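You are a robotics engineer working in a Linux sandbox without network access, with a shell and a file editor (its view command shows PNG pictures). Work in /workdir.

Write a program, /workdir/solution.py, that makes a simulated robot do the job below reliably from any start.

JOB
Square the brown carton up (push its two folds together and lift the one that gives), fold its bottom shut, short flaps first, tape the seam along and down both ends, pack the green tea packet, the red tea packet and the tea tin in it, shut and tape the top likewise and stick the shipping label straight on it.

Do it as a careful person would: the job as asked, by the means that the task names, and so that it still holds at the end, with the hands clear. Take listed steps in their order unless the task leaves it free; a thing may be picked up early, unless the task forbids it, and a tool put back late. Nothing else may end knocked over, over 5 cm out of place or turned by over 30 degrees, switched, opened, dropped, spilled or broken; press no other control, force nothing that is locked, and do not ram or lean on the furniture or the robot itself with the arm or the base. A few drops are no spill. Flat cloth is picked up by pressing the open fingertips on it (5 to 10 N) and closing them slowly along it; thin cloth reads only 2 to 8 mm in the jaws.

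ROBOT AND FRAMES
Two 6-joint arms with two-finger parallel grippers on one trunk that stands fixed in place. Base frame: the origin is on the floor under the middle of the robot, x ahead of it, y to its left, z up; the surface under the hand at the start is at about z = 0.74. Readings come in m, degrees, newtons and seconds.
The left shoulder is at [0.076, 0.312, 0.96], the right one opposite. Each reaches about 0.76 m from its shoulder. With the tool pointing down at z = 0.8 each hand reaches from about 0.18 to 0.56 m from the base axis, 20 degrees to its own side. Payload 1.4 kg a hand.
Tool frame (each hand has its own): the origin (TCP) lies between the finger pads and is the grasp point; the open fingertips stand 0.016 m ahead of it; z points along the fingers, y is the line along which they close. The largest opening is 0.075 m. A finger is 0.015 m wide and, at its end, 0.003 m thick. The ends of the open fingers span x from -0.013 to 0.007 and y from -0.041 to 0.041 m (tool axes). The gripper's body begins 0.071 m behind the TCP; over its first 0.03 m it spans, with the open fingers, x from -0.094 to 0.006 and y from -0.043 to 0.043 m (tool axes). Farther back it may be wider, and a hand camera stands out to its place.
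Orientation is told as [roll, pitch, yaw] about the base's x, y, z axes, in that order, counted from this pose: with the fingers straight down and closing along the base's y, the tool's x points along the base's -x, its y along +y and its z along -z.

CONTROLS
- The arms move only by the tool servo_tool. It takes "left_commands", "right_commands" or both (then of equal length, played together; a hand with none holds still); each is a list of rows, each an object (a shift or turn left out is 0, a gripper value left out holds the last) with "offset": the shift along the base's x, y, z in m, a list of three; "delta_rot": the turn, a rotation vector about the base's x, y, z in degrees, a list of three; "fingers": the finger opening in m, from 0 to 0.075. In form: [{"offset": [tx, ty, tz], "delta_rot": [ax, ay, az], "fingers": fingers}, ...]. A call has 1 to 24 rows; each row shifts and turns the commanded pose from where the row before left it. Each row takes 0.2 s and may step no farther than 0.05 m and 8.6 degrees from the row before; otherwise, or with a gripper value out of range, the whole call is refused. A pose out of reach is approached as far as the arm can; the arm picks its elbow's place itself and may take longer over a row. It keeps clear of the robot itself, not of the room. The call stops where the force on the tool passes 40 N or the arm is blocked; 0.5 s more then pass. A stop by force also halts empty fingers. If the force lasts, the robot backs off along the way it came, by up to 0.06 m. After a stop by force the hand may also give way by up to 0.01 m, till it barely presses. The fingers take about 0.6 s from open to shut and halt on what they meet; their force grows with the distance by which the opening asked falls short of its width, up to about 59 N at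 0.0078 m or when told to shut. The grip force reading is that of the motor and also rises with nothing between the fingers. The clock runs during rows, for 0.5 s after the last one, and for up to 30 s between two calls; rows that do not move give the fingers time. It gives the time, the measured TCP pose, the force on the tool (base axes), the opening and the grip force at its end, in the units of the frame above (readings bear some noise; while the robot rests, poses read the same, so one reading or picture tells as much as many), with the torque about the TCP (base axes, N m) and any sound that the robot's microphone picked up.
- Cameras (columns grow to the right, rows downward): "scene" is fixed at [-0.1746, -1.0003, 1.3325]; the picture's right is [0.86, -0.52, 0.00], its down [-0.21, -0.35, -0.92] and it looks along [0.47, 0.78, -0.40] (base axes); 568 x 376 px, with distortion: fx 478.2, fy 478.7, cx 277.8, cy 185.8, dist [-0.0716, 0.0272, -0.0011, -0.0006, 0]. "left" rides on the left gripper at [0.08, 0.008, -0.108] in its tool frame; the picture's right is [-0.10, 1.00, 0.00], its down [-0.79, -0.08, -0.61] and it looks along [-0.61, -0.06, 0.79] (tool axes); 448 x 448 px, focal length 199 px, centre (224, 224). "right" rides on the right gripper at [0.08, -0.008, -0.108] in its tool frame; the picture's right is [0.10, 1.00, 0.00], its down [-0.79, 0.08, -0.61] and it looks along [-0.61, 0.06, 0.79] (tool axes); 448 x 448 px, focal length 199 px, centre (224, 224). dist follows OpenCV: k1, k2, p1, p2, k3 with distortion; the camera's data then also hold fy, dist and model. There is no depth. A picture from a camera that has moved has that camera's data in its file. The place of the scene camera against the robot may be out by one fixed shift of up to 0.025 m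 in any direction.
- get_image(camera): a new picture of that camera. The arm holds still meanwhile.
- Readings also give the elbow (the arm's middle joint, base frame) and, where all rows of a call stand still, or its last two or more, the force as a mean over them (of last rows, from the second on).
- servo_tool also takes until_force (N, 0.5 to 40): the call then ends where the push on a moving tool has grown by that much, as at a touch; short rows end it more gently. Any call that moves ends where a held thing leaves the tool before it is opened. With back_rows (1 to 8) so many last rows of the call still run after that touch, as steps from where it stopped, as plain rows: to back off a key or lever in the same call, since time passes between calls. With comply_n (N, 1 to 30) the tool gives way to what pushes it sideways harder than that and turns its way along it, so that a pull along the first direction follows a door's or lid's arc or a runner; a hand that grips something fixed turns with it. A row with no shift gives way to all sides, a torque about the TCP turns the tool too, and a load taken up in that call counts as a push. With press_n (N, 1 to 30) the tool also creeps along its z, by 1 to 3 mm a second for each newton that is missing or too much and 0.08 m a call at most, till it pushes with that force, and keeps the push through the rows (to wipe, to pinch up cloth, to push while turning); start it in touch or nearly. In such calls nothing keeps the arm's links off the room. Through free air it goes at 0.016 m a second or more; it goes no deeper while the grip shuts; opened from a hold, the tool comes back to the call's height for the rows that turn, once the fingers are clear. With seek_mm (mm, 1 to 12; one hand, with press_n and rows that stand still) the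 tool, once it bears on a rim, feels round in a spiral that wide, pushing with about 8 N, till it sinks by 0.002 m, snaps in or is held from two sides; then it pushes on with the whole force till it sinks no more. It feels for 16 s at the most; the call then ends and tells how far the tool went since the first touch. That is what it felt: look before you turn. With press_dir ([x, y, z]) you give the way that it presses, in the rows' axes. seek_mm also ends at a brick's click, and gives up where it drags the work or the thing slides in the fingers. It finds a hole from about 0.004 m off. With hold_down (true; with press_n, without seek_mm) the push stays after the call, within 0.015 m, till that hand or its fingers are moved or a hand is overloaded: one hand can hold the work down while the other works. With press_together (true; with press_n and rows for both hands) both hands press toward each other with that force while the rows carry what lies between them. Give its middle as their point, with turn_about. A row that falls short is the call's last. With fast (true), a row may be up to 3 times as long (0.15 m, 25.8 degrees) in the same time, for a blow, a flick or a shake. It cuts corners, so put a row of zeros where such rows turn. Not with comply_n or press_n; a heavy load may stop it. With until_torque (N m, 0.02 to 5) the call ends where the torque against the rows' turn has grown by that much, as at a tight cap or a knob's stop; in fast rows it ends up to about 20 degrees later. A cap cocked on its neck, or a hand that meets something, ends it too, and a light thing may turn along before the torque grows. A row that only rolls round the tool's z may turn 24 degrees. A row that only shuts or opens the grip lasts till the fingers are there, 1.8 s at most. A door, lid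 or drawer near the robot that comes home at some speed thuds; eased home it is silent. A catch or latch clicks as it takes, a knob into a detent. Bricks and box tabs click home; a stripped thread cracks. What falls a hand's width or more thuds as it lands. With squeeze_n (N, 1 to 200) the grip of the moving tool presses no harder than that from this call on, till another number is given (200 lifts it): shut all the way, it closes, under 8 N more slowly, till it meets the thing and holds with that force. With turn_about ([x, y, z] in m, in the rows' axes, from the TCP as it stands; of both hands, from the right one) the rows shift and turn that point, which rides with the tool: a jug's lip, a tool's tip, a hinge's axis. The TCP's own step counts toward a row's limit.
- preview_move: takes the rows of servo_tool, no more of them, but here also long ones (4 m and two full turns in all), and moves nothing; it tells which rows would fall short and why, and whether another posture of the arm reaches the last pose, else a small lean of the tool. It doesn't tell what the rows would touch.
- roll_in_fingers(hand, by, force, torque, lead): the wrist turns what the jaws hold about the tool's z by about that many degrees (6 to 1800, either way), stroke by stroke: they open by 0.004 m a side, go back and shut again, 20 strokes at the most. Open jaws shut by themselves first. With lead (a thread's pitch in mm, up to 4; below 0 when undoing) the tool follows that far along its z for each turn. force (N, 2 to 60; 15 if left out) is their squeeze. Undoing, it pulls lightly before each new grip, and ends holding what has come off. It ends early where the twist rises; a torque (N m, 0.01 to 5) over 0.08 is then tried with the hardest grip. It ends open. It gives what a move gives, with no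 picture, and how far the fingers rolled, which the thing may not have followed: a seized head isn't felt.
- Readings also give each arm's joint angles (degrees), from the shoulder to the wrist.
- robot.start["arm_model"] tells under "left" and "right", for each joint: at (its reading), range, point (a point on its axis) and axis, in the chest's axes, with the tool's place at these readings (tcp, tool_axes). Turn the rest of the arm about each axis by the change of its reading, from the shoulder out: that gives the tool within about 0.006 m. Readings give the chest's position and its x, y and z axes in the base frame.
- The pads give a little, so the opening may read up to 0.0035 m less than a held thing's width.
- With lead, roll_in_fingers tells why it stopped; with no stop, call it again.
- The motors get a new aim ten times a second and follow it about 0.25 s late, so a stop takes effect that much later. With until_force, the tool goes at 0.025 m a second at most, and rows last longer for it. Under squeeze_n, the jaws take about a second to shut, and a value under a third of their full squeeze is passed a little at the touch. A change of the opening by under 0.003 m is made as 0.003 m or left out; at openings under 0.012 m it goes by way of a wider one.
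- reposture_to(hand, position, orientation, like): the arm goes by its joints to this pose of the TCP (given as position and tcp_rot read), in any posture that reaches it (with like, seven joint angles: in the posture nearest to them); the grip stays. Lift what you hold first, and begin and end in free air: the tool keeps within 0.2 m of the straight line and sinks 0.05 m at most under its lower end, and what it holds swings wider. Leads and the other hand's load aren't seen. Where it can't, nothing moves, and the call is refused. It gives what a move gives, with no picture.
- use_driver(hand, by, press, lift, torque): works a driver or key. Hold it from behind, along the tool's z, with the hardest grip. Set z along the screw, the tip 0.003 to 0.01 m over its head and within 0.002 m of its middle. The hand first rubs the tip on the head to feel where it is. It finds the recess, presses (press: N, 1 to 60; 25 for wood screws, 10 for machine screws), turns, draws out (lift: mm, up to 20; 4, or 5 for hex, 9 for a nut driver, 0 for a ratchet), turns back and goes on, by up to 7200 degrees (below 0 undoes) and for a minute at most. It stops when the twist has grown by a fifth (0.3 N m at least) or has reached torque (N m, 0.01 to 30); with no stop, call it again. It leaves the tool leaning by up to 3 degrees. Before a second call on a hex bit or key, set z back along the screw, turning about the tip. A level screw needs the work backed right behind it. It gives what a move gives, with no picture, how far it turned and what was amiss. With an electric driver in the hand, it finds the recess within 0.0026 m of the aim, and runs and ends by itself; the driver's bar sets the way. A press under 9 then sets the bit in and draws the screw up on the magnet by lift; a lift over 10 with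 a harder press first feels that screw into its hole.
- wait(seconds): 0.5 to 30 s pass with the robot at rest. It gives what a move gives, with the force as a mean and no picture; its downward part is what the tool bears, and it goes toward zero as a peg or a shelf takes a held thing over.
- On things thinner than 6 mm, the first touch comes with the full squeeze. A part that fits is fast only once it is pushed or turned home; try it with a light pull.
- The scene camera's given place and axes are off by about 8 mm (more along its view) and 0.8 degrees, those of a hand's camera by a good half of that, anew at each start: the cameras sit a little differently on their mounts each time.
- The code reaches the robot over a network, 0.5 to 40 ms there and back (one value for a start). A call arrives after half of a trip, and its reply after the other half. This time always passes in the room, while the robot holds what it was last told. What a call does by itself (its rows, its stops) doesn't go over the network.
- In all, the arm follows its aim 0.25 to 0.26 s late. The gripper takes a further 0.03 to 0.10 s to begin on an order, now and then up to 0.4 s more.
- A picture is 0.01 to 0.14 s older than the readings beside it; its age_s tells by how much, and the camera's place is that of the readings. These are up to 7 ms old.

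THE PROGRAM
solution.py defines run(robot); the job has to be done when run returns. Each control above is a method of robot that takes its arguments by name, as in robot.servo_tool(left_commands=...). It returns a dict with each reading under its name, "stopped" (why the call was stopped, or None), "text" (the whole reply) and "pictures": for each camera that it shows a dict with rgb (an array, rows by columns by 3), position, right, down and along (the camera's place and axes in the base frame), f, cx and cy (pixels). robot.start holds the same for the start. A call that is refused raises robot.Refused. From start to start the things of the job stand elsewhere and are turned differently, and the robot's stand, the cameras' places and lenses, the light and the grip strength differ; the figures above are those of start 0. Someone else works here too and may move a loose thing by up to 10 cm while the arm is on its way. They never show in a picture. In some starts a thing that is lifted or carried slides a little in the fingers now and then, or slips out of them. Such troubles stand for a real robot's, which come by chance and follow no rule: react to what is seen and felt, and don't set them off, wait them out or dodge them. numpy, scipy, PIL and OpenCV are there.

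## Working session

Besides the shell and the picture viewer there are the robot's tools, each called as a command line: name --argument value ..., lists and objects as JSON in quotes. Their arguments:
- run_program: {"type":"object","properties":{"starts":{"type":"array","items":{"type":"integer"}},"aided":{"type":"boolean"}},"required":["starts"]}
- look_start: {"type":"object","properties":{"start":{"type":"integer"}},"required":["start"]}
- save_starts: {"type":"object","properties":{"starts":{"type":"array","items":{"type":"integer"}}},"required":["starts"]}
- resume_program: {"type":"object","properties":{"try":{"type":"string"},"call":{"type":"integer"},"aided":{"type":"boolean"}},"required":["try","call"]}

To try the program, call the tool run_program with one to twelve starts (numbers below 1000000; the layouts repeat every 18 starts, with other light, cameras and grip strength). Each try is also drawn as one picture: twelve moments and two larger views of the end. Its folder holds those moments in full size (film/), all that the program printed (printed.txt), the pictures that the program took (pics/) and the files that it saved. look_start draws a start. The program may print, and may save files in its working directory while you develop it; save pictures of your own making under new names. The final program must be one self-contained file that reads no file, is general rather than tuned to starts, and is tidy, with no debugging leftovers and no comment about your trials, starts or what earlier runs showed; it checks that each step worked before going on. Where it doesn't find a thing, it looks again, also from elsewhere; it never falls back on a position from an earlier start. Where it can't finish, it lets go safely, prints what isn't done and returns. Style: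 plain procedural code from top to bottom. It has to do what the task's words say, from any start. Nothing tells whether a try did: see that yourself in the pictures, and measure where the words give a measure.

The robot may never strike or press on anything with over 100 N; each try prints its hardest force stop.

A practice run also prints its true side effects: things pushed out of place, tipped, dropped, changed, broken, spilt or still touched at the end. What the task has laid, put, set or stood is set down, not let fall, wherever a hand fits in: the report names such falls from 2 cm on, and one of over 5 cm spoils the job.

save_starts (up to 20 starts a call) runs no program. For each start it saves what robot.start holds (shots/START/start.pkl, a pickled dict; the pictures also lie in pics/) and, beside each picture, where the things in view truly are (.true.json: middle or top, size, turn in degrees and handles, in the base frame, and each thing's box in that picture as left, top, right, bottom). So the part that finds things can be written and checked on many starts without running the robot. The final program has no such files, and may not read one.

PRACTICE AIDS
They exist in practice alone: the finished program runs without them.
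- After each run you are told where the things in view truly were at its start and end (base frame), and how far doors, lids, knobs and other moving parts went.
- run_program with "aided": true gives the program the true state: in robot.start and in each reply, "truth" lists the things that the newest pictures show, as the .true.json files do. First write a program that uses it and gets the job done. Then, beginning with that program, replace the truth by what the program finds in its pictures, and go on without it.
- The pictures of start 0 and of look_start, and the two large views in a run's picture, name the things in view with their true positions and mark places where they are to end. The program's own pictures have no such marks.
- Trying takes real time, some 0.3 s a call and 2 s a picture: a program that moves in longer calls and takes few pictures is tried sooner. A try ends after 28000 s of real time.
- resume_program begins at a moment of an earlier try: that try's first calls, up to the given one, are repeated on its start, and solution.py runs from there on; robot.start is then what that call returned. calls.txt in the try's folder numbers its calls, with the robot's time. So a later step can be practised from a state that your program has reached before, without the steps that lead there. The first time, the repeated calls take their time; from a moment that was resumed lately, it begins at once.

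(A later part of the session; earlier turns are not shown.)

```bash
cd /workdir; cat src/3_vision.py src/5_survey.py
```

```text
# ---------------------------------------------------------------- pictures

def camera_pose(view, calibration):
    errors = calibration[SLOTS[view.camera]]
    if view.camera == "scene":
        return view.given[0] + errors[:3], turn(errors[3:]) @ view.given[1]
    _, tcp, axes = arm(view.camera, view.joints, errors)
    place, frame = S.mount[view.camera]
    return tcp + axes @ (place + errors[11:14]), axes @ turn(errors[14:]) @ frame


def place_camera(view):
    """Sets a picture's eye and axes from the calibration and the picture's own small error."""
    eye, axes = camera_pose(view, S.calibration)
    view.eye, view.axes = eye + view.error[:3], turn(view.error[3:]) @ axes


def camera_slopes(view):
    """How the camera's place and turn change with the calibration."""
    eye, axes = camera_pose(view, S.calibration)
    slopes = np.zeros((6, 40))
    for k in range(40)[SLOTS[view.camera]]:
        moved, turned = camera_pose(view, S.calibration + 1e-4 * np.eye(40)[k])
        slopes[:, k] = np.r_[moved - eye, turn_between(axes, turned)] / 1e-4
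    return slopes


def project(view, points):
    local = (points - view.eye) @ view.axes
    depth = np.maximum(local[..., 2], 0.01)
    x, y, lens = local[..., 0] / depth, local[..., 1] / depth, view.lens
    if lens.get("dist") is not None:
        k1, k2, p1, p2, k3 = lens["dist"]
        square = np.minimum(x * x + y * y, 2)
        scale = 1 + square * (k1 + square * (k2 + square * k3))
        x, y = (x * scale + 2 * p1 * x * y + p2 * (square + 2 * x * x), y * scale + p1 * (square + 2 * y * y) + 2 * p2 * x * y)
    return np.stack([lens["f"] * x + lens["cx"] - 0.5, lens.get("fy", lens["f"]) * y + lens["cy"] - 0.5], -1)


def pixel(image, places, *layer):
    x = np.clip(places[..., 0] + 0.5, 0, image.shape[1] - 1).astype(int)
    y = np.clip(places[..., 1] + 0.5, 0, image.shape[0] - 1).astype(int)
    return image[(y, x) + layer]


def mask_robot(view):
    """Marks the part of a picture that shows neither arm."""
    free = np.zeros(view.rgb.shape[:2], np.uint8)
    free[4:-4, 4:-4] = 1
    for hand, (joints, opening) in view.arms.items():
        if hand == view.camera:
            _, tcp, axes = arm(hand, joints)
            finger = np.array([(0.009, -0.002, 0.019), (0.009, 0.006, 0.019), (-0.011, -0.002, 0.019), (0.012, 0.026, -0.052),
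                               (0.012, 0.026, -0.07), (0.012, -0.002, -0.07), (-0.07, -0.002, -0.07)]) + opening / 2 * Y
            for side in (-1, 1):
                cv2.fillConvexPoly(free, cv2.convexHull(project(view, tcp + finger * [1, side, 1] @ axes.T).astype(np.int32)), 0)
            continue
        balls = arm_balls(hand, joints, opening)
        balls = np.vstack([balls[:len(hand_balls(0))], balls[-11:], [np.r_[FEET[hand] - k * Z, 0.05] for k in (-0.03, 0.02, 0.08)]])
        for ball, place in zip(balls, project(view, balls[:, :3])):
            depth = (ball[:3] - view.eye) @ view.axes[:, 2]
            if depth > 0.04:
                cv2.circle(free, (int(place[0]), int(place[1])), int(view.lens["f"] * (ball[3] + 0.006) / depth), 0, -1)
    view.free = free > 0


def make_view(camera, picture):
    rgb = picture["rgb"] if camera == "scene" else picture["rgb"][:290]
    shade = np.log(cv2.GaussianBlur(rgb.astype(np.float32), (0, 0), 0.7) + 12)
    grey = shade.mean(2, keepdims=True)
    axes = Rotation.from_matrix(np.array([picture[k] for k in ("right", "down", "along")]).T).as_matrix()
    view = SimpleNamespace(camera=camera, rgb=rgb, lens=picture, given=(np.array(picture["position"]), axes),
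                           shade=0.7 * grey + 2 * (shade - grey), error=np.zeros(6), maps={},
                           arms={hand: (read_joints(hand), S.reply[hand + "_finger_gap"]) for hand in SIDES})
    if camera != "scene":
        tcp, tool = reading(camera)
        place, frame = S.mount.setdefault(camera, (tool.T @ (view.given[0] - tcp), tool.T @ axes))
        view.joints = solve(camera, view.given[0] - axes @ frame.T @ place, axes @ frame.T, NOMINAL)[0]
    place_camera(view)
    mask_robot(view)
    return view


def snap(camera):
    return make_view(camera, S.robot.get_image(camera=camera)["pictures"][camera])


def in_field(hand, points):
    """Whether a hand's camera points at one of these points."""
    eye, axes = camera_pose(SimpleNamespace(camera=hand, joints=read_joints(hand)), S.calibration)
    x, y, z = ((points - eye) @ axes).T
    return np.any((np.abs(x) < 1.2 * z) & (y > -1.2 * z) & (y < 0.4 * z))


def ramp(value, low, high):
    return np.clip((value - low) / (high - low), 0, 1)


def colour_map(view, colour):
    """How well each pixel fits a colour, from 0 to 1."""
    if colour not in view.maps:
        hue, depth, light = cv2.split(cv2.cvtColor(cv2.blur(view.rgb.astype(np.float32) / 255, (3, 3)), cv2.COLOR_RGB2HSV))
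        if colour == "black":
            fits = ramp(light, 0.45, 0.3) * ramp(depth, 0.6, 0.45)
        elif colour == "white":
            fits = ramp(light, 0.45, 0.65) * ramp(depth, 0.25, 0.15)
        else:
            middle, width, least = {"card": (32, 12, 0.3), "tape": (30, 12, 0.6), "yellow": (53, 10, 0.42),
                                    "red": (0, 14, 0.35), "green": (130, 35, 0.3)}[colour]
            fits = ramp(np.abs(wrap(hue - middle)), width + 4, width - 4) * ramp(depth, least - 0.08, least + 0.08) * ramp(light, 0.1, 0.2)
        view.maps[colour] = fits.astype(np.float16)
    return view.maps[colour]


def edge_map(view, blur):
    """How near each pixel is to an edge, from 0 to 255, for eight directions of the edge."""
    if blur not in view.maps:
        across, down = (cv2.Sobel(view.shade, cv2.CV_32F, k, 1 - k, scale=0.25) for k in (1, 0))
        rise = [np.linalg.norm(swing(down, -across, 22.5 * k), axis=2).astype(np.float32) for k in range(8)]
        reach = np.ones((int(blur) // 2 * 2 + 1,) * 2, np.uint8)
        edges = [(255 * ramp(rise[k] - 2 * rise[k - 4], 0.03, 0.13)).astype(np.uint8) for k in range(8)]
        view.maps[blur] = np.dstack([cv2.GaussianBlur(cv2.dilate(edge, reach), (0, 0), blur / 2) for edge in edges])
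    return view.maps[blur]


def normals(view, points, directions):
    places = project(view, points)
    return places, unit((project(view, points + 0.001 * directions) - places)[..., ::-1] * [-1, 1] + 1e-9)


def edge_steps(view, places, normal, reach):
    """The picture's contrast along each normal, at every half pixel within reach."""
    steps = np.arange(-reach - 1, reach + 1.1, 0.5)
    line = places[:, None] + steps[:, None] * normal[:, None]
    shade = sum(cv2.remap(view.shade, (line + k * normal[:, None, ::-1] * [1, -1]).astype(np.float32), None,
                          cv2.INTER_LINEAR, borderMode=cv2.BORDER_REPLICATE) for k in (-1.5, 0, 1.5)) / 3
    return steps[2:-2], np.linalg.norm(shade[:, 4:] - shade[:, :-4], axis=2)


def match_edges(view, points, directions, reach):
    """The pixels from each point to the picture's edge, their weights, and pixels per m moved."""
    places, normal = normals(view, points, directions)
    steps, contrast = edge_steps(view, places, normal, reach + 1)
    before, middle, after = contrast[:, :-2], contrast[:, 1:-1], contrast[:, 2:]
    merit = (middle >= before) * (middle > after) * np.minimum(middle, 0.25) * np.exp(-1.4 * (steps[1:-1] / reach) ** 2)
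    best = np.arange(len(points)), merit.argmax(1)
    miss = steps[1:-1][best[1]] + np.clip((after - before)[best] / ((2 * middle - before - after)[best] + 1e-9), -1, 1) / 4
    weight = ramp(middle[best], 0.04, 0.12) * (merit[best] > 0) / (1 + (miss / (0.35 * reach)) ** 2)
    slopes = np.stack([((project(view, points + 1e-4 * axis) - places) * normal).sum(1) / 1e-4 for axis in EYE], 1)
    return miss, weight, slopes


def in_sight(view, points, solids):
    sight = pixel(view.free, project(view, points))
    sight[sight] = ~hidden(view.eye, points[sight], solids + ROBOT_BODY)
    return sight


# ---------------------------------------------------------------- finding things

def features(view, solids, blockers, most=120):
    """The edge points that a picture should show, and points inside the solids by colour."""
    points, directions = outline(solids)
    shown = np.flatnonzero(~hidden(view.eye, points, solids + blockers))
    shown = shown[::len(shown) // most + 1]
    patches = {}
    for s in solids:
        if s.colour:
            inner = s.centre + (rim(s.half, s.round)[:, :3] * 0.75) @ s.axes.T
            patches[s.colour] = np.vstack([patches.get(s.colour, inner[:0]), inner[~hidden(view.eye, inner, blockers + [b for b in solids if b.colour != s.colour])]])
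    return points[shown], directions[shown], {colour: p[::len(p) * 3 // most + 1] for colour, p in patches.items() if len(p)}


def evidence(view, feature, pivot, moves, blur):
    """How well a picture bears each move (shift and turn about a pivot) of the features out."""
    points, directions, patches = feature
    turns = np.swapaxes(turn(moves[:, 3:]), 1, 2).astype(np.float32)
    shifts = (pivot + moves[:, None, :3]).astype(np.float32)
    places, normal = normals(view, (points - pivot) @ turns + shifts, directions @ turns)
    direction = np.round(heading(normal) / 22.5 - 4).astype(int) % 8
    score = ((pixel(edge_map(view, blur), places, direction) / 255 - 0.25) * pixel(view.free, places)).sum(1) / max(len(points), 40)
    for colour, inner in patches.items():
        places = project(view, (inner - pivot) @ turns + shifts)
        score += ((pixel(colour_map(view, colour), places) - 0.45) * pixel(view.free, places)).sum(1) / max(len(inner), 15) / len(patches)
    return score


def anneal(score, moves, fine):
    """The best move: tries the given ones, then ever closer round the best of them."""
    random = np.random.default_rng(0)
    for blur, scale, keep in ((8, 4, 24), (6, 2, 12), (4, 1, 6), (2, 0.5, 3), (2, 0, 1)):
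        scores = np.concatenate([score(part, blur) for part in np.array_split(moves, len(moves) // 500 + 1)])
        best = moves[np.argsort(-scores)[:keep]]
        moves = np.vstack([best, np.repeat(best, 12 + 120 // keep, 0) + scale * fine * random.normal(size=(keep * (12 + 120 // keep), 6))])
    return best[0], scores.max()


def search(views, name, reach, twist):
    """Looks for a thing on the table, within a reach and a turn of where it is thought to be."""
    state = S.things[name]
    blockers = all_solids([name]) + ROBOT_BODY if np.max(reach) < 0.05 else []
    shown = [(view, features(view, solids_of(name), blockers)) for view in views]
    moves = np.random.default_rng(0).uniform(-1, 1, (int(300 + 12000 * np.max(reach)), 6)) * np.r_[reach * np.ones(2), 0, 0, 0, twist]
    moves[0] = 0
    move, score = anneal(lambda moves, blur: sum(evidence(view, feature, state[:3], moves, blur) for view, feature in shown),
                         moves, np.array([0.0025, 0.0025, 0, 0, 0, min(twist / 4, 2)]))
    state[:6] += move
    return score


def align(view, slack=0):
    """Turns and shifts a picture's camera till the known things fit; they may be off by `slack`."""
    view.error = np.zeros(6)
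    place_camera(view)
    slopes = camera_slopes(view)
    spread = slopes @ np.linalg.inv(S.information) @ slopes.T + np.diag(PICTURE_DOUBT ** 2 + [slack ** 2, slack ** 2, 0, 0, 0, 0])
    shown = [features(view, solids_of(name), all_solids([name]), 70) for name in S.things]
    moves = np.random.default_rng(0).multivariate_normal(np.zeros(6), spread, 1500)
    view.error = -anneal(lambda moves, blur: sum(evidence(view, feature, view.eye, moves, blur) for feature in shown),
                         moves, np.minimum(np.sqrt(np.diag(spread)) / 4, [0.0015] * 3 + [0.3] * 3))[0]
    place_camera(view)
    mask_robot(view)


PICTURE_DOUBT = np.array([0.0012] * 3 + [0.22] * 3)


def fit(views, doubts, reaches=(4, 3, 3, 2, 2), learn=False):
    """Fits things to the pictures' edges; `doubts` tells how far off each one's state may be.

    Gives for each thing the share of its edges that was found and how unsure its state stays.
    With `learn` the calibration keeps what the pictures tell about it."""
    free = [(name, k) for name, doubt in doubts.items() for k in np.flatnonzero(doubt)]
    first = 40 + len(free)
    size = first + 6 * len(views)
    calibration = S.calibration.copy()
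    for view in views:
        eye, axes = camera_pose(view, calibration)
        view.error = np.r_[view.eye - eye, turn_between(axes, view.axes)]
    offset = np.r_[np.zeros(first), np.concatenate([view.error for view in views])]
    slopes = [camera_slopes(view) for view in views]
    for reach in reaches:
        doubt = [[doubts[name][k] for name, k in free]]
        for view in views:
            stray = np.sqrt(1 + np.mean((view.error / PICTURE_DOUBT) ** 2) / 2)
            doubt.append(PICTURE_DOUBT * (0.1 if view.camera == "scene" else stray))
        normal = np.diag(np.r_[np.zeros(40), np.concatenate(doubt) ** -2.0])
        normal[:40, :40] = S.information
        pull = -normal @ offset
        solids, found = all_solids(), {}
        for view in views:
            place_camera(view)
        for name in doubts:
            points, directions = outline(solids_of(name))
            columns = [40 + i for i, (owner, _) in enumerate(free) if owner == name]
            motion = np.zeros((len(points), 3, len(columns)))
            for i, k in enumerate(np.flatnonzero(doubts[name])):
                nudged = S.things[name] + 1e-4 * np.eye(len(S.things[name]))[k]
                motion[:, :, i] = (outline(solids_of(name, nudged))[0] - points) / 1e-4
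            weights = [np.zeros(5)]
            for i, view in enumerate(views):
                sight = in_sight(view, points, solids)
                if sight.any():
                    miss, weight, slope = match_edges(view, points[sight], directions[sight], reach)
                    camera = -np.hstack([slope, np.radians(np.cross(points[sight] - view.eye, slope))])
                    rows = np.hstack([camera @ slopes[i], np.einsum("ni,nik->nk", slope, motion[sight]), camera])
                    used = np.r_[0:40, columns, first + 6 * i:first + 6 * i + 6].astype(int)
                    normal[np.ix_(used, used)] += rows.T @ (weight[:, None] * rows)
                    pull[used] += rows.T @ (weight * miss)
                    weights.append(weight)
            found[name] = np.concatenate(weights).mean()
        step = np.linalg.solve(normal, pull)
        offset += step
        S.calibration = calibration + offset[:40]
        for (name, k), change in zip(free, step[40:]):
            S.things[name][k] += change
        for view, error in zip(views, offset[first:].reshape(-1, 6)):
            view.error = error
    for view in views:
        place_camera(view)
    spread = np.linalg.inv(normal)
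    unsure = {name: np.zeros(len(doubt)) for name, doubt in doubts.items()}
    for i, (name, k) in enumerate(free):
        unsure[name][k] = np.sqrt(spread[40 + i, 40 + i])
    if learn:
        S.information = np.linalg.inv(spread[:40, :40] + np.diag((0.02 * CALIBRATION_DOUBT) ** 2))
    else:
        S.calibration = calibration
    return found, unsure


def calibrate_mount(hand, views):
    """Finds how a hand's camera sits from the edges of its own fingers."""
    lines = np.array([[(7, 2.6, 16), (8.5, 6.4, -12.1)], [(8.5, 6.4, -12.1), (9.8, 22.5, -53.5)], [(-7.2, 0, 13.3), (-33.1, 0, -24.4)]]) / 1000
    share = np.linspace(0.1, 0.9, 16)[:, None, None]
    finger = (lines[:, 0] + share * (lines[:, 1] - lines[:, 0])).reshape(-1, 3) + views[0].arms[hand][1] / 2 * Y
    points = np.vstack([finger, finger * [1, -1, 1]])
    directions = np.tile(unit(lines[:, 1] - lines[:, 0]), (32, 1)) * np.repeat([[1, 1, 1], [1, -1, 1]], 48, 0)
    slots = slice(SLOTS[hand].start + 11, SLOTS[hand].stop)
    errors, prior = np.zeros(6), np.diag(CALIBRATION_DOUBT[slots] ** -2)
    for reach in (40, 15, 4, 3, 2, 2):
        eye, axes = S.mount[hand][0] + errors[:3], turn(errors[3:]) @ S.mount[hand][1]
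        views = [SimpleNamespace(shade=view.shade, lens=view.lens, eye=eye, axes=axes) for view in views]
        matches = [match_edges(view, points, directions, reach) for view in views]
        rows = -np.hstack([matches[0][2], np.radians(np.cross(points - eye, matches[0][2]))])
        if reach > 4:
            contrast = np.mean([np.minimum(edge_steps(view, *normals(view, points, directions), reach)[1], 0.4) for view in views], 0)
            shifts = np.random.default_rng(0).normal(size=(6000, 3)) * reach * 0.00016
            steps = np.clip(2 * (shifts @ rows[:, :3].T + reach) + 0.5, 0, 4 * reach).astype(int)
            errors[:3] += shifts[cv2.blur(contrast, (9, 1))[np.arange(len(points)), steps].mean(1).argmax()]
        else:
            normal = prior + np.mean([rows.T @ (weight[:, None] * rows) for _, weight, _ in matches], 0)
            errors += np.linalg.solve(normal, np.mean([rows.T @ (weight * miss) for miss, weight, _ in matches], 0) - prior @ errors)
    S.calibration[slots] = errors
    S.information[slots, slots] = np.linalg.inv(np.linalg.inv(normal) + np.diag([0.0006 ** 2] * 3 + [0.2 ** 2] * 3))


# ---------------------------------------------------------------- the first look round

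def begin(robot):
    S.robot, S.reply, S.heard, S.mount, S.taped = robot, robot.start, "", {}, False
    S.calibration, S.things, S.carried, S.taken_from, S.gun_shift = np.zeros(40), {}, {}, {}, np.zeros(6)
    S.far, S.unknown = 0.56, [box((0.17, -2, 0), (2, 2, TABLE + 0.13))]
    S.tool = {hand: (FINGERTIP, EYE) for hand in SIDES}
    S.load = {hand: np.zeros((0, 4)) for hand in SIDES}
    S.opening, S.push = dict.fromkeys(SIDES, OPEN), dict.fromkeys(SIDES, 0 * Z)
    S.sent, S.joints, S.bias, S.trend, S.aim = {}, {}, {}, {}, {}
    for hand in SIDES:
        resume_from_reading(hand)
        make_view(hand, robot.start["pictures"][hand])


# For each hand: the y of the spot to look at, and the joint angles to look from.
TOUR = {"right": [(-0.55, (-35, -15, 95, 65, 90, 0)), (-0.5, (5, 0, 90, 70, 60, 60)), (-0.3, (-20, -10, 100, 60, 110, -50)),
                  (-0.2, (30, 10, 80, 70, 70, 90)), (-0.1, (15, -15, 100, 55, 100, 0)), (-0.1, (40, 15, 85, 65, 80, -80))],
        "left": [(0.1, (0, -10, 95, 65, 70, 0)), (0.0, (-35, 10, 85, 65, 100, 80)), (0.0, (-15, 15, 80, 70, 70, -70)),
                 (-0.15, (-60, 0, 95, 55, 115, -20)), (-0.2, (-45, 25, 70, 60, 90, 40))]}


def tour():
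    views = [snap(hand) for hand in SIDES]
    for hand, stops in TOUR.items():
        park(OTHER[hand])
        for y, near in stops:
            views.append(glance(hand, np.array([0.44, y, TABLE]), 0.42, np.array(near)))
            if len(views) == 3:
                views.append(snap("scene"))
    park("left")
    return views + [snap("scene")]


def doubt_of(name, place, twist):
    """How far off a thing that stands on the table may be."""
    doubt = np.zeros(len(S.things[name]))
    doubt[[0, 1, YAW]] = place, place, twist * (name != "tea tin")
    return doubt


def discover(name, views):
    """Looks for a thing all over the table. Gives how well the pictures bear it out."""
    if name == "carton":
        S.things[name] = np.r_[0.47, -0.2, TABLE + 0.006, 90, 0, 90, 2, np.zeros(8)]
    else:
        S.things[name] = np.array([0.47, -0.2, GUN_HEIGHT if name == "tape gun" else BOARD_TOP, 0, 0, 0])
    search(views, name, np.array([0.3, 0.55]), {"tea tin": 0, "tape gun": 180, "feeder": 180}.get(name, 90))
    return search(views, name, 0.012, 6) / len(views)


def recognise(views):
    """Finds the things in the pictures and calibrates the arms and the cameras by them."""
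    S.calibration, S.information, S.things = np.zeros(40), np.diag(CALIBRATION_DOUBT ** -2), {}
    for view in views:
        place_camera(view)
    for hand in SIDES:
        calibrate_mount(hand, [view for view in views if view.camera == hand])
    unlearned = S.calibration.copy(), S.information.copy()
    for name in ("carton", "feeder") + ITEMS:
        if discover(name, [view for view in views if view.camera == "scene"]) < 0.8:
            del S.things[name]
    for slack in (0.015, 0):
        for view in views:
            align(view, slack)
        S.calibration, S.information = unlearned
        found, _ = fit(views, {name: doubt_of(name, 0.05, 10) for name in S.things}, (6, 5, 4, 3, 3, 2), learn=True)
        if slack:
            for name in ("carton", "feeder", "tape gun") + ITEMS:
                discover(name, views)
            for board, name, offset in (("tea board", "feeder", [-0.07, 0, 0]), ("gun board", "tape gun", [-0.14, 0.048, 0])):
                state = S.things[name]
                S.things[board] = np.r_[(state[:3] + axes_of(state) @ offset)[:2], TABLE, state[3:]]
                search(views, board, 0.045, 12)
    return found


def lay_out():
    """Notes the free stretch of the table between the two boards, and the place to work at."""
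    tea, gun = corners(solids_of("tea board")), corners(solids_of("gun board"))
    S.near, S.far = min(tea[:, 0].min(), gun[:, 0].min()), max(tea[:, 0].max(), gun[:, 0].max()) + 0.015
    S.right_end, S.left_end = gun[:, 1].max(), tea[:, 1].min()
    S.unknown = [box((S.near - 0.02, tea[:, 1].max() + 0.045, 0), (2, 2, TABLE + 0.065))]
    S.spot = np.array([max(min(0.42, S.far - 0.2), S.near + 0.075), S.left_end - 0.145, 0])
    S.packing_spot = np.minimum(S.spot, [1, max(-0.25 + 0.65 * (S.spot[0] - 0.42), S.left_end - 0.24), 0])


def survey():
    found = recognise(tour())
    if min(found.values()) < 0.3:
        S.calibration, S.things = np.zeros(40), {}
        raise Trouble(f"the {min(found, key=found.get)} was not found")
    lay_out()


# ---------------------------------------------------------------- looking again

def best_state(views, name, states, parts):
    """The state at which the pictures bear these parts of a thing out best."""
    others, scores = all_solids([name]) + ROBOT_BODY, []
    for state in states:
        solids = solids_of(name, state)
        blockers = others + [solid for k, solid in enumerate(solids) if k not in parts]
        scores.append(sum(evidence(view, features(view, [solids[k] for k in parts], blockers), state[:3], np.zeros((1, 6)), 3)[0]
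                          for view in views))
    return states[int(np.argmax(scores))].copy()


def locate(views, name):
    """Finds a thing where it was thought to be, or farther off if it fits clearly better there."""
    before = S.things[name].copy()
    search(views, name, 0.13, 45 * (name != "tea tin"))
    far_score, far_state = search(views, name, 0.01, 4 * (name != "tea tin")), S.things[name]
    S.things[name] = before
    if search(views, name, 0.015, 5 * (name != "tea tin")) < far_score - 0.15:
        S.things[name] = far_state


def measure(views, name, guesses, flaps):
    """Fits a thing to the pictures, the carton with some of its flaps. Tells how unsure its place stays."""
    doubt, tried = doubt_of(name, 0.01, 3), []
    for guess in guesses:
        S.things[name] = guess.copy()
        tried.append((search(views, name, np.array([0.05, 0.09]), 15), S.things[name]))
    if tried:
        S.things[name] = max(tried, key=lambda pair: pair[0])[1]
    locate(views, name)
    for flap in flaps:
        states = np.repeat([S.things[name]], 30, 0)
        states[:, flap] = np.linspace(-45, 100, 30)
        S.things[name] = best_state(views, name, states, [3 * ((flap - BOTTOM[0]) % 4) + 1 + (flap >= TOP[0])])
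        doubt[flap] = 5
    doubt[2] = 0.002
    if name == "carton":
        doubt[WALLS] = 3
    found, unsure = fit(views, landmarks() | {name: doubt})
    if name == "carton":
        S.things[name] = resting(name, S.things[name])
    return unsure[name][:2].max() if found[name] > 0.3 else np.inf


def landmarks():
    return {name: doubt_of(name, 0.0007, 0.3) for name in S.things if name not in S.carried.values()}


def measure_grip(views, hand):
    """Fits a carried thing to the pictures, and notes how it lies in the fingers."""
    name = S.carried[hand]
    state, (_, tcp, tool) = S.things[name], arm(hand, read_joints(hand))
    shown = [(view, features(view, solids_of(name), all_solids([name]))) for view in views]
    spread = np.array([0.005, 0.002, 0.005, 2, 6, 2]) * np.kron(np.eye(2), tool)

    def score(moves, blur):
        unlikely = (np.linalg.solve(spread, moves.T) ** 2).sum(0)
        return sum(evidence(view, feature, tcp, moves, blur) for view, feature in shown) - 0.01 * unlikely

    slip = anneal(score, np.random.default_rng(0).normal(size=(1500, 6)) @ spread.T, np.array([0.001] * 3 + [0.5] * 3))[0]
    S.things[name] = state_of(tcp + slip[:3] + turn(slip[3:]) @ (state[:3] - tcp), turn(slip[3:]) @ axes_of(state))
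    found, _ = fit(views, landmarks() | {name: np.array([0.004] * 3 + [1.5] * 3)})
    if found[name] > 0.3:
        use(hand, (S.things[name][:3] - tcp) @ tool, tool.T @ axes_of(S.things[name]))
    S.things[name] = state_of(*where(hand))


def look(name, guesses=(), flaps=(), within=0.002):
    """Finds a thing again, if need be from elsewhere. Tells whether it and the hands stayed put."""
    before, points = S.things[name].copy(), corners(solids_of(name))
    wait(0.5)
    S.views = [snap(camera) for camera in ("scene", *SIDES) if camera == "scene" or camera in S.carried or in_field(camera, points)]
    if measure(S.views, name, guesses, flaps) < within:
        for hand in S.carried:
            if S.carried[hand] != "label":
                measure_grip(S.views, hand)
        return np.linalg.norm(S.things[name][:2] - before[:2]) < 0.015 and abs(S.things[name][YAW] - before[YAW]) < 8
    for hand in sorted(set(SIDES) - set(S.carried), key=lambda hand: np.linalg.norm(FEET[hand] - before[:3])):
        S.things[name] = before.copy()
        S.views.append(glance(hand, points.mean(0), 0.35))
        if measure(S.views, name, guesses, flaps) < 1.5 * within:
            return False
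    S.things[name] = before
    raise Trouble(f"the {name} was not found")


def approach(plan, leeway, name="carton", tools=None, within=0.002):
    """Takes the hands to the first moment of a plan, and plans anew by a last look from there."""
    for attempt in range(4):
        moments = plan()
        turn_hands(moments, leeway, tools, [name] if name in GRIPPED else [])
        travel(moments[0])
        if look(name, within=within * (1 + attempt)):
            return plan()
    raise Trouble(f"the {name} does not stay where it is")
```

```bash
cd /workdir; cat src/4_motion.py
```

```text
# ---------------------------------------------------------------- moving

def send(paths, openings, options):
    """Makes one call out of the first rows of joint angles. Gives how many of them it got through."""
    paths = {hand: np.vstack([S.sent[hand], path[:24]]) for hand, path in paths.items()}
    parts, commands = 1, {}
    for hand, path in paths.items():
        _, tcp, axes = arm(hand, path, NOMINAL)
        length = np.maximum(np.linalg.norm(np.diff(tcp, axis=0), axis=1) / 0.045, np.linalg.norm(turn_between(axes[:-1], axes[1:]), axis=1) / 8)
        parts = np.maximum(parts, np.ceil(length).astype(int))
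    times = np.concatenate([k + np.linspace(0, 1, count + 1)[1:] for k, count in enumerate(parts)])[:24]
    for hand, path in paths.items():
        rows = np.array([np.interp(np.r_[0, times], np.arange(len(path)), column) for column in path.T]).T
        _, tcp, axes = arm(hand, rows, NOMINAL)
        commands[hand + "_commands"] = [{"offset": shift.tolist(), "delta_rot": twist.tolist()}
                                        for shift, twist in zip(np.diff(tcp, axis=0), turn_between(axes[:-1], axes[1:]))]
        for row, time in zip(commands[hand + "_commands"], times):
            opening = openings[hand][int(np.ceil(time)) - 1]
            if opening is not None:
                row["fingers"] = S.opening[hand] = float(opening)
        S.sent[hand] = rows[-1]
    S.reply = S.robot.servo_tool(**commands, **options)
    S.heard += str(S.reply.get("heard") or "")
    if S.reply["stopped"]:
        S.sent.update({hand: read_joints(hand) for hand in paths})
        row = re.search(r"row (\d+)", S.reply["stopped"])
        times = np.r_[0, times][:int(row[1]) if row else 1]
    return int(times[-1])


def play(paths, openings, **options):
    """Sends the arms along rows of joint angles. Gives why they were stopped, or None."""
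    rows = {hand: [] for hand in paths}
    for hand, path in paths.items():
        for joints in path:
            S.trend[hand] = np.clip(S.trend[hand] + (joints - S.joints[hand]) / 0.8, -1, 1)
            S.joints[hand] = joints
            rows[hand].append(joints + FRICTION_LAG * S.trend[hand])
    done, stopped = 0, None
    while done < len(path) and not stopped:
        done += send({hand: rows[hand][done:] for hand in paths}, {hand: openings[hand][done:] for hand in paths}, options)
        stopped = S.reply["stopped"]
        check_grips()
        if stopped and "held thing" in stopped:
            stopped = None  # the fingers only came off the carton
    if stopped:
        for hand in paths:
            resume_from_reading(hand)
    return stopped


def check_grips():
    """Notes where the carried things are now. One that has slipped out lies below that place."""
    for hand, name in list(S.carried.items()):
        S.things[name] = state_of(*where(hand))
        if S.reply[hand + "_finger_gap"] < GRIPPED[name] - 0.01:
            S.things[name][2:5] = GUN_HEIGHT if name == "tape gun" else BOARD_TOP, 0, 0
            forget_load(hand)
            raise Trouble(f"the {name} slipped out of the fingers")


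def forget_load(hand):
    S.carried.pop(hand, None)
    S.load[hand] = np.zeros((0, 4))


def resume_from_reading(hand):
    S.sent[hand] = S.joints[hand] = read_joints(hand)
    S.bias[hand], S.trend[hand], S.aim[hand] = np.zeros(6), np.zeros(6), Aim(*where(hand))


def loaded(hand, joints, forces):
    """The joint angles to ask for so that the working point bears with these forces."""
    points = tool_at(hand, joints[:, None] + 0.01 * np.eye(7, 6))[0]
    torques = np.einsum("njk,nk->nj", (points[:, :6] - points[:, 6:]) / np.radians(0.01), forces)
    return joints + np.degrees(torques / STIFFNESS)


def move(*moments, step=0.025, stoppable=False, **options):
    """Leads the hands in straight lines through the aims of the moments.

    A moment is a dict with an aim for each moving hand and, where that changes, the carton's state."""
    legs = {hand: [S.aim[hand]] + [moment[hand] for moment in moments] for hand in SIDES if hand in moments[0]}
    counts = 1
    for leg in legs.values():
        counts = np.maximum(counts, [int(max(np.linalg.norm(b.point - a.point) / step, np.linalg.norm(b.force - a.force) / 3,
                                             np.linalg.norm(turn_between(a.axes, b.axes)) / min(7, 400 * step)) + 0.99)
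                                     for a, b in zip(leg, leg[1:])])
    rows, openings = {}, {}
    for hand, leg in legs.items():
        points, axes, forces, openings[hand] = [], [], [], []
        for a, b, count in zip(leg, leg[1:], counts):
            share = np.linspace(0, 1, count + 1)[1:, None]
            points.append(a.point + share * (b.point - a.point))
            axes.append(turn(share * turn_between(a.axes, b.axes)) @ a.axes)
            forces.append(a.force + share * (b.force - a.force))
            openings[hand] += [b.opening] * count
        joints, spare = joints_for(hand, np.vstack(points), np.vstack(axes))
        if spare.min() < -2:
            raise Trouble(f"the {hand} hand cannot reach")
        rows[hand] = np.clip(loaded(hand, joints, np.vstack(forces)) + S.bias[hand], LOWEST - 5 * np.eye(6)[2], HIGHEST)
    S.aim.update({hand: leg[-1]._replace(opening=None) for hand, leg in legs.items()})
    S.push.update({hand: leg[-1].force for hand, leg in legs.items()})
    stopped = play(rows, openings, **options)
    if "carton" in moments[-1]:
        S.things["carton"] = moments[-1]["carton"].copy()
    if stopped and not stoppable:
        raise Trouble(f"the arm was stopped: {stopped}")
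    return stopped


def use(hand, point=FINGERTIP, frame=EYE):
    """Makes another point and other axes of the tool the ones that aims refer to."""
    old_point, old_frame = S.tool[hand]
    axes = S.aim[hand].axes @ old_frame.T
    S.aim[hand] = S.aim[hand]._replace(point=S.aim[hand].point + axes @ (point - old_point), axes=axes @ frame)
    S.tool[hand] = point, frame


def shifted(hand, shift, force=0 * Z, opening=None):
    return Aim(S.aim[hand].point + shift, S.aim[hand].axes, force, opening)


def withdraw(hands, length):
    """Draws hands back along their fingers, and toward the robot where they would not reach."""
    moment = {}
    for hand in hands:
        point, axes = S.aim[hand][:2]
        ends = point - length * axes @ S.tool[hand][1][2] + np.linspace(0, 0.6, 7)[:, None] * length * unit((FEET[hand] - point) * [1, 1, 0])
        moment[hand] = Aim(ends[np.argmax(np.minimum(joints_for(hand, ends, np.array([axes] * 7))[1], 3))], axes)
    move(moment)


def trim(hands, gain=0.8, bearing=None):
    """Corrects for how far the hands are off their aims, but not in a direction where they bear."""
    for hand in hands:
        point, axes = S.aim[hand][:2]
        if bearing is not None:
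            point = point + bearing * ((where(hand)[0] - point) @ bearing)
        S.bias[hand] = np.clip(S.bias[hand] + gain * (joints_for(hand, point, axes)[0] - read_joints(hand)), -6, 6)


def lag(hand):
    return np.linalg.norm(where(hand)[0] - S.aim[hand].point)


def settle(*hands):
    """Brings hands that are in free air onto their aims."""
    for _ in range(3):
        if max(map(lag, hands)) < 0.0015:
            break
        trim(hands)
        move({hand: S.aim[hand] for hand in hands})


def creep(hand, aim, stride=0.02):
    """Leads a hand straight to its aim in short strides, and gives up where something is in the way."""
    start, way = S.aim[hand], aim.point - S.aim[hand].point
    count = int(np.linalg.norm(way) / stride) + 1
    for share in np.arange(1, count + 1) / count:
        axes = turn(share * turn_between(start.axes, aim.axes)) @ start.axes
        move({hand: Aim(start.point + share * way, axes, aim.force * (share == 1))}, step=0.01)
        if (S.aim[hand].point - where(hand)[0]) @ unit(way) > 0.012:
            raise Trouble(f"something is in the {hand} hand's way")
        trim([hand], 0.7, unit(way))


def grip(hand, opening, **options):
    """Opens or shuts the fingers and gives the gap that they reach."""
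    play({hand: [S.joints[hand]] * 4}, {hand: [opening] * 4}, **options)
    return S.reply[hand + "_finger_gap"]


def wait(seconds):
    parts = int(np.ceil(seconds / 30))
    for _ in range(parts):
        S.reply = S.robot.wait(seconds=seconds / parts)


def room(without=()):
    """What the arms keep clear of: the table, what stands behind the work, and the things."""
    lean = turn(20 * Y)
    back = Solid(np.array([S.far, 0, TABLE]) + 0.5 * lean[:, 0], lean, (0.5, 2, 2))
    return [box((0, -2, 0), (2, 2, TABLE)), back] + S.unknown + ROBOT_BODY[1:] + all_solids(list(without) + list(S.carried.values()))


def freedom(hand, joints, solids, opening=None):
    """How far an arm at these joint angles is from the solids and from the other arm."""
    balls = arm_balls(hand, joints, opening)
    plinth = clearance(balls[..., :-11, :], ROBOT_BODY[:1]).min(-1)
    return np.minimum(np.minimum(clearance(balls, solids).min(-1), plinth), ball_gap(balls, arm_balls(OTHER[hand], read_joints(OTHER[hand]))))


def route(hand, goal, opening):
    """A short smooth way in joint angles that keeps clear of everything, or None."""
    start, solids, random = read_joints(hand), room(), np.random.default_rng(0)
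    opening = max(opening or 0, S.opening[hand])
    share = np.linspace(0, 1, 33)[:, None]
    blend = np.hstack([(1 - share) ** 3, 3 * share * (1 - share) ** 2, 3 * share ** 2 * (1 - share), share ** 3])
    ends = freedom(hand, np.array([start, goal]), solids, opening) - 0.004
    needed = np.minimum(0.03, np.minimum(ends[0] + 0.2 * share[:, 0] ** 1.5, ends[1] + 0.2 * (1 - share[:, 0]) ** 1.5))
    controls = np.linspace(start, goal, 4)[None]
    for attempt in range(30):
        ways = blend @ controls
        lack = np.maximum(needed - freedom(hand, ways, solids, opening), 0).sum(1)
        lack += np.maximum(np.maximum(LOWEST - ways, ways - HIGHEST).max((1, 2)) - 2, 0) / 100
        best = np.argmin(lack * 1e4 + np.linalg.norm(np.diff(ways, axis=1), axis=2).sum(1))
        if lack[best] == 0:
            return ways[best]
        controls = controls[best] + random.normal(size=(24, 4, 6)) * [[0], [1], [1], [0]] * random.uniform(0, 25, (24, 1, 1))
        controls[0] = np.linalg.lstsq(blend, ways[best], rcond=None)[0]
    return None


def travel(moment):
    """Takes the hands through free air to their aims, one after the other."""
    aims = {hand: moment[hand] for hand in SIDES if hand in moment}
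    waiting = dict(aims)
    for k, hand in enumerate(list(aims) * 3):
        if hand not in waiting:
            continue
        other, (goal, spare) = OTHER[hand], joints_for(hand, *aims[hand][:2])
        if spare < -2:
            raise Trouble(f"the {hand} hand cannot reach")
        taken = ball_gap(arm_balls(hand, goal, aims[hand].opening), arm_balls(other, read_joints(other))) < 0.002
        way = None if taken else route(hand, goal, aims[hand].opening)
        if way is not None:
            follow(hand, way, waiting.pop(hand).opening)
        elif (k > 0 or other not in aims) and not S.push[other].any():
            park(other)
            waiting |= {other: aims[other]} if other in aims else {}
    if waiting:
        raise Trouble("no free way for the arm")


def follow(hand, way, opening=None):
    speed = 5 if hand in S.carried else 7
    length = np.r_[0, np.cumsum(np.abs(np.diff(way, axis=0)).max(1) + 1e-6)]
    marks = length[-1] * (1 - np.cos(np.linspace(0, np.pi, int(1.3 * length[-1] / speed) + 3)[1:])) / 2
    rows = np.array([np.interp(marks, length, column) for column in way.T]).T
    S.bias[hand], S.aim[hand] = np.zeros(6), Aim(*tool_at(hand, way[-1]))
    stopped = play({hand: rows}, {hand: [opening] * len(rows)})
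    if not stopped and lag(hand) > 0.012 and S.carried.get(hand) != "tape gun":
        S.sent[hand] = S.joints[hand] = read_joints(hand)  # a row that fell short has shifted the commanded pose
        stopped = play({hand: np.linspace(S.joints[hand], way[-1], 4)[1:]}, {hand: [None] * 3})
    if stopped:
        raise Trouble(f"the arm was stopped: {stopped}")


def park(hand):
    """Draws an arm back to its own side."""
    way = route(hand, np.array([SIDES[hand] * 15, -25, 105, 60, 90, 0]), None)
    if way is None:
        raise Trouble("no free way for the arm")
    follow(hand, way)


def adapt(moments, leeway, tools=None, without=()):
    """Turns the hands about their fingertips as little as reach and room ask for, through all moments.

    `leeway` gives for each hand the turns (in its axes) that cost 1 each. Gives the cost and the tools."""
    tools = {hand: S.tool[hand] if hand in S.carried else (FINGERTIP, EYE) for hand in leeway} | (tools or {})
    solids = room(["carton", *without]) + ROBOT_BODY[:1]
    cartons = [solids_of("carton", moment.get("carton")) for moment in moments]
    columns = np.cumsum([0] + [len(turns) for turns in leeway.values()])

    def tool_for(hand, shares):
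        twist = np.broadcast_to(EYE, (len(shares), 3, 3))
        for share, vector in zip(shares.T, leeway[hand]):
            twist = turn(-share[:, None] * vector) @ twist
        return FINGERTIP + twist @ (tools[hand][0] - FINGERTIP), twist @ tools[hand][1]

    def cost(trials):
        total, balls = (trials ** 2).sum(1), {}
        for hand, first, last in zip(leeway, columns, columns[1:]):
            point, frame = tool_for(hand, trials[:, first:last])
            opening = S.opening[hand]
            for k, moment in enumerate(moments):
                if hand in moment:
                    opening = opening if moment[hand].opening is None else moment[hand].opening
                    axes = moment[hand].axes @ np.swapaxes(frame, 1, 2)
                    joints, spare = solve(hand, moment[hand].point - apply(axes, point), axes)
                    balls[hand, k] = arm_balls(hand, joints, opening)
                    gap = clearance(balls[hand, k][:, TIP_BALLS:len(hand_balls(0))], cartons[k] + solids).min(1)
                    gap = np.minimum(gap, clearance(balls[hand, k][:, -11:], cartons[k] + solids[:-1]).min(1) - 0.01)
                    gap = np.minimum(gap, clearance(balls[hand, k][:, 2:TIP_BALLS], solids[1:]).min(1) + 0.006)
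                    if (OTHER[hand], k) in balls:
                        gap = np.minimum(gap, ball_gap(balls[hand, k], balls[OTHER[hand], k]) + 0.002)
                    total += (np.maximum(8 - spare, 0) / 2) ** 2 + (np.maximum(0.008 - gap, 0) / 0.003) ** 2
        return total

    random, best = np.random.default_rng(0), np.zeros((1, columns[-1]))
    for scale in (1, 1, 0.7, 0.5, 0.35, 0.25, 0.15, 0.1):
        if not columns[-1] or cost(best[:1])[0] < 0.3:
            break
        spread = scale * random.normal(size=(120, columns[-1])) * (random.random((120, columns[-1])) < 0.7)
        trials = np.vstack([best, best[random.integers(len(best), size=120)] + spread])
        best = trials[np.argsort(cost(trials))[:5]]
    return cost(best[:1])[0], {hand: tuple(part[0] for part in tool_for(hand, best[:1, first:last]))
                               for hand, first, last in zip(leeway, columns, columns[1:])}


def turn_hands(moments, leeway, tools=None, without=()):
    for hand, tool in adapt(moments, leeway, tools, without)[1].items():
        use(hand, *tool)


def face(hand, target, distance, near=None, slant=Z):
    """Takes a hand's camera to where it sees the target from about a slant, with joint angles near the given ones."""
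    random, near = np.random.default_rng(0), read_joints(hand) if near is None else near
    tilt, toward, roll, stretch = random.uniform([0, -180, -180, 0.75], [65, 180, 180, 1.25], (12000, 4)).T
    sight = pointing(tilt, toward, roll)
    axes, aslant = sight @ turn(7 * Y), np.degrees(np.arccos(-sight[:, :, 2] @ unit(slant)))
    joints, spare = solve(hand, target - apply(axes, S.mount[hand][0] + (distance * stretch)[:, None] * unit(Z - 0.12 * X)), axes)
    cost = (((joints - near) / [30, 40, 40, 40, 40, 50]) ** 2).sum(1) + ((stretch - 1) / 0.15) ** 2 + 1000 * (spare < 5)
    cost += (aslant / (40 if slant is Z else 12)) ** 4
    best = np.argsort(cost)[:300]
    cost = cost[best] + 1000 * np.maximum(0.04 - freedom(hand, joints[best], room()), 0)
    travel({hand: Aim(*tool_at(hand, joints[best[cost.argmin()]]))})


def glance(hand, target, distance, near=None):
    face(hand, target, distance, near)
    wait(0.5)
    return snap(hand)


def back_off():
    """Takes the hands out of touch: first against the way they pushed, then up."""
    for step in ("sideways", "up"):
        paths = {}
        for hand in SIDES:
            resume_from_reading(hand)
            if step == "sideways":
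                ways = [-0.015 * unit(S.push[hand] * [1, 1, 0] + 1e-6 * Z)]
            else:
                ways = [0.05 * unit(Z * rise - reading(hand)[1][:, 2]) for rise in (0.2, 1, 5)]
            if freedom(hand, S.joints[hand], room()) < 0.03 and (step == "up" or S.push[hand][:2].any()):
                joints, spare = joints_for(hand, S.aim[hand].point + ways, np.array([S.aim[hand].axes] * len(ways)))
                best = np.argmax(freedom(hand, joints, room()) + np.minimum(spare, 0))
                paths[hand] = np.linspace(S.joints[hand], np.clip(joints[best], LOWEST, HIGHEST), 6)[1:]
        if paths:
            play(paths, {hand: [None] * 5 for hand in paths})
    for hand in SIDES:
        resume_from_reading(hand)
        S.push[hand] = 0 * Z
```

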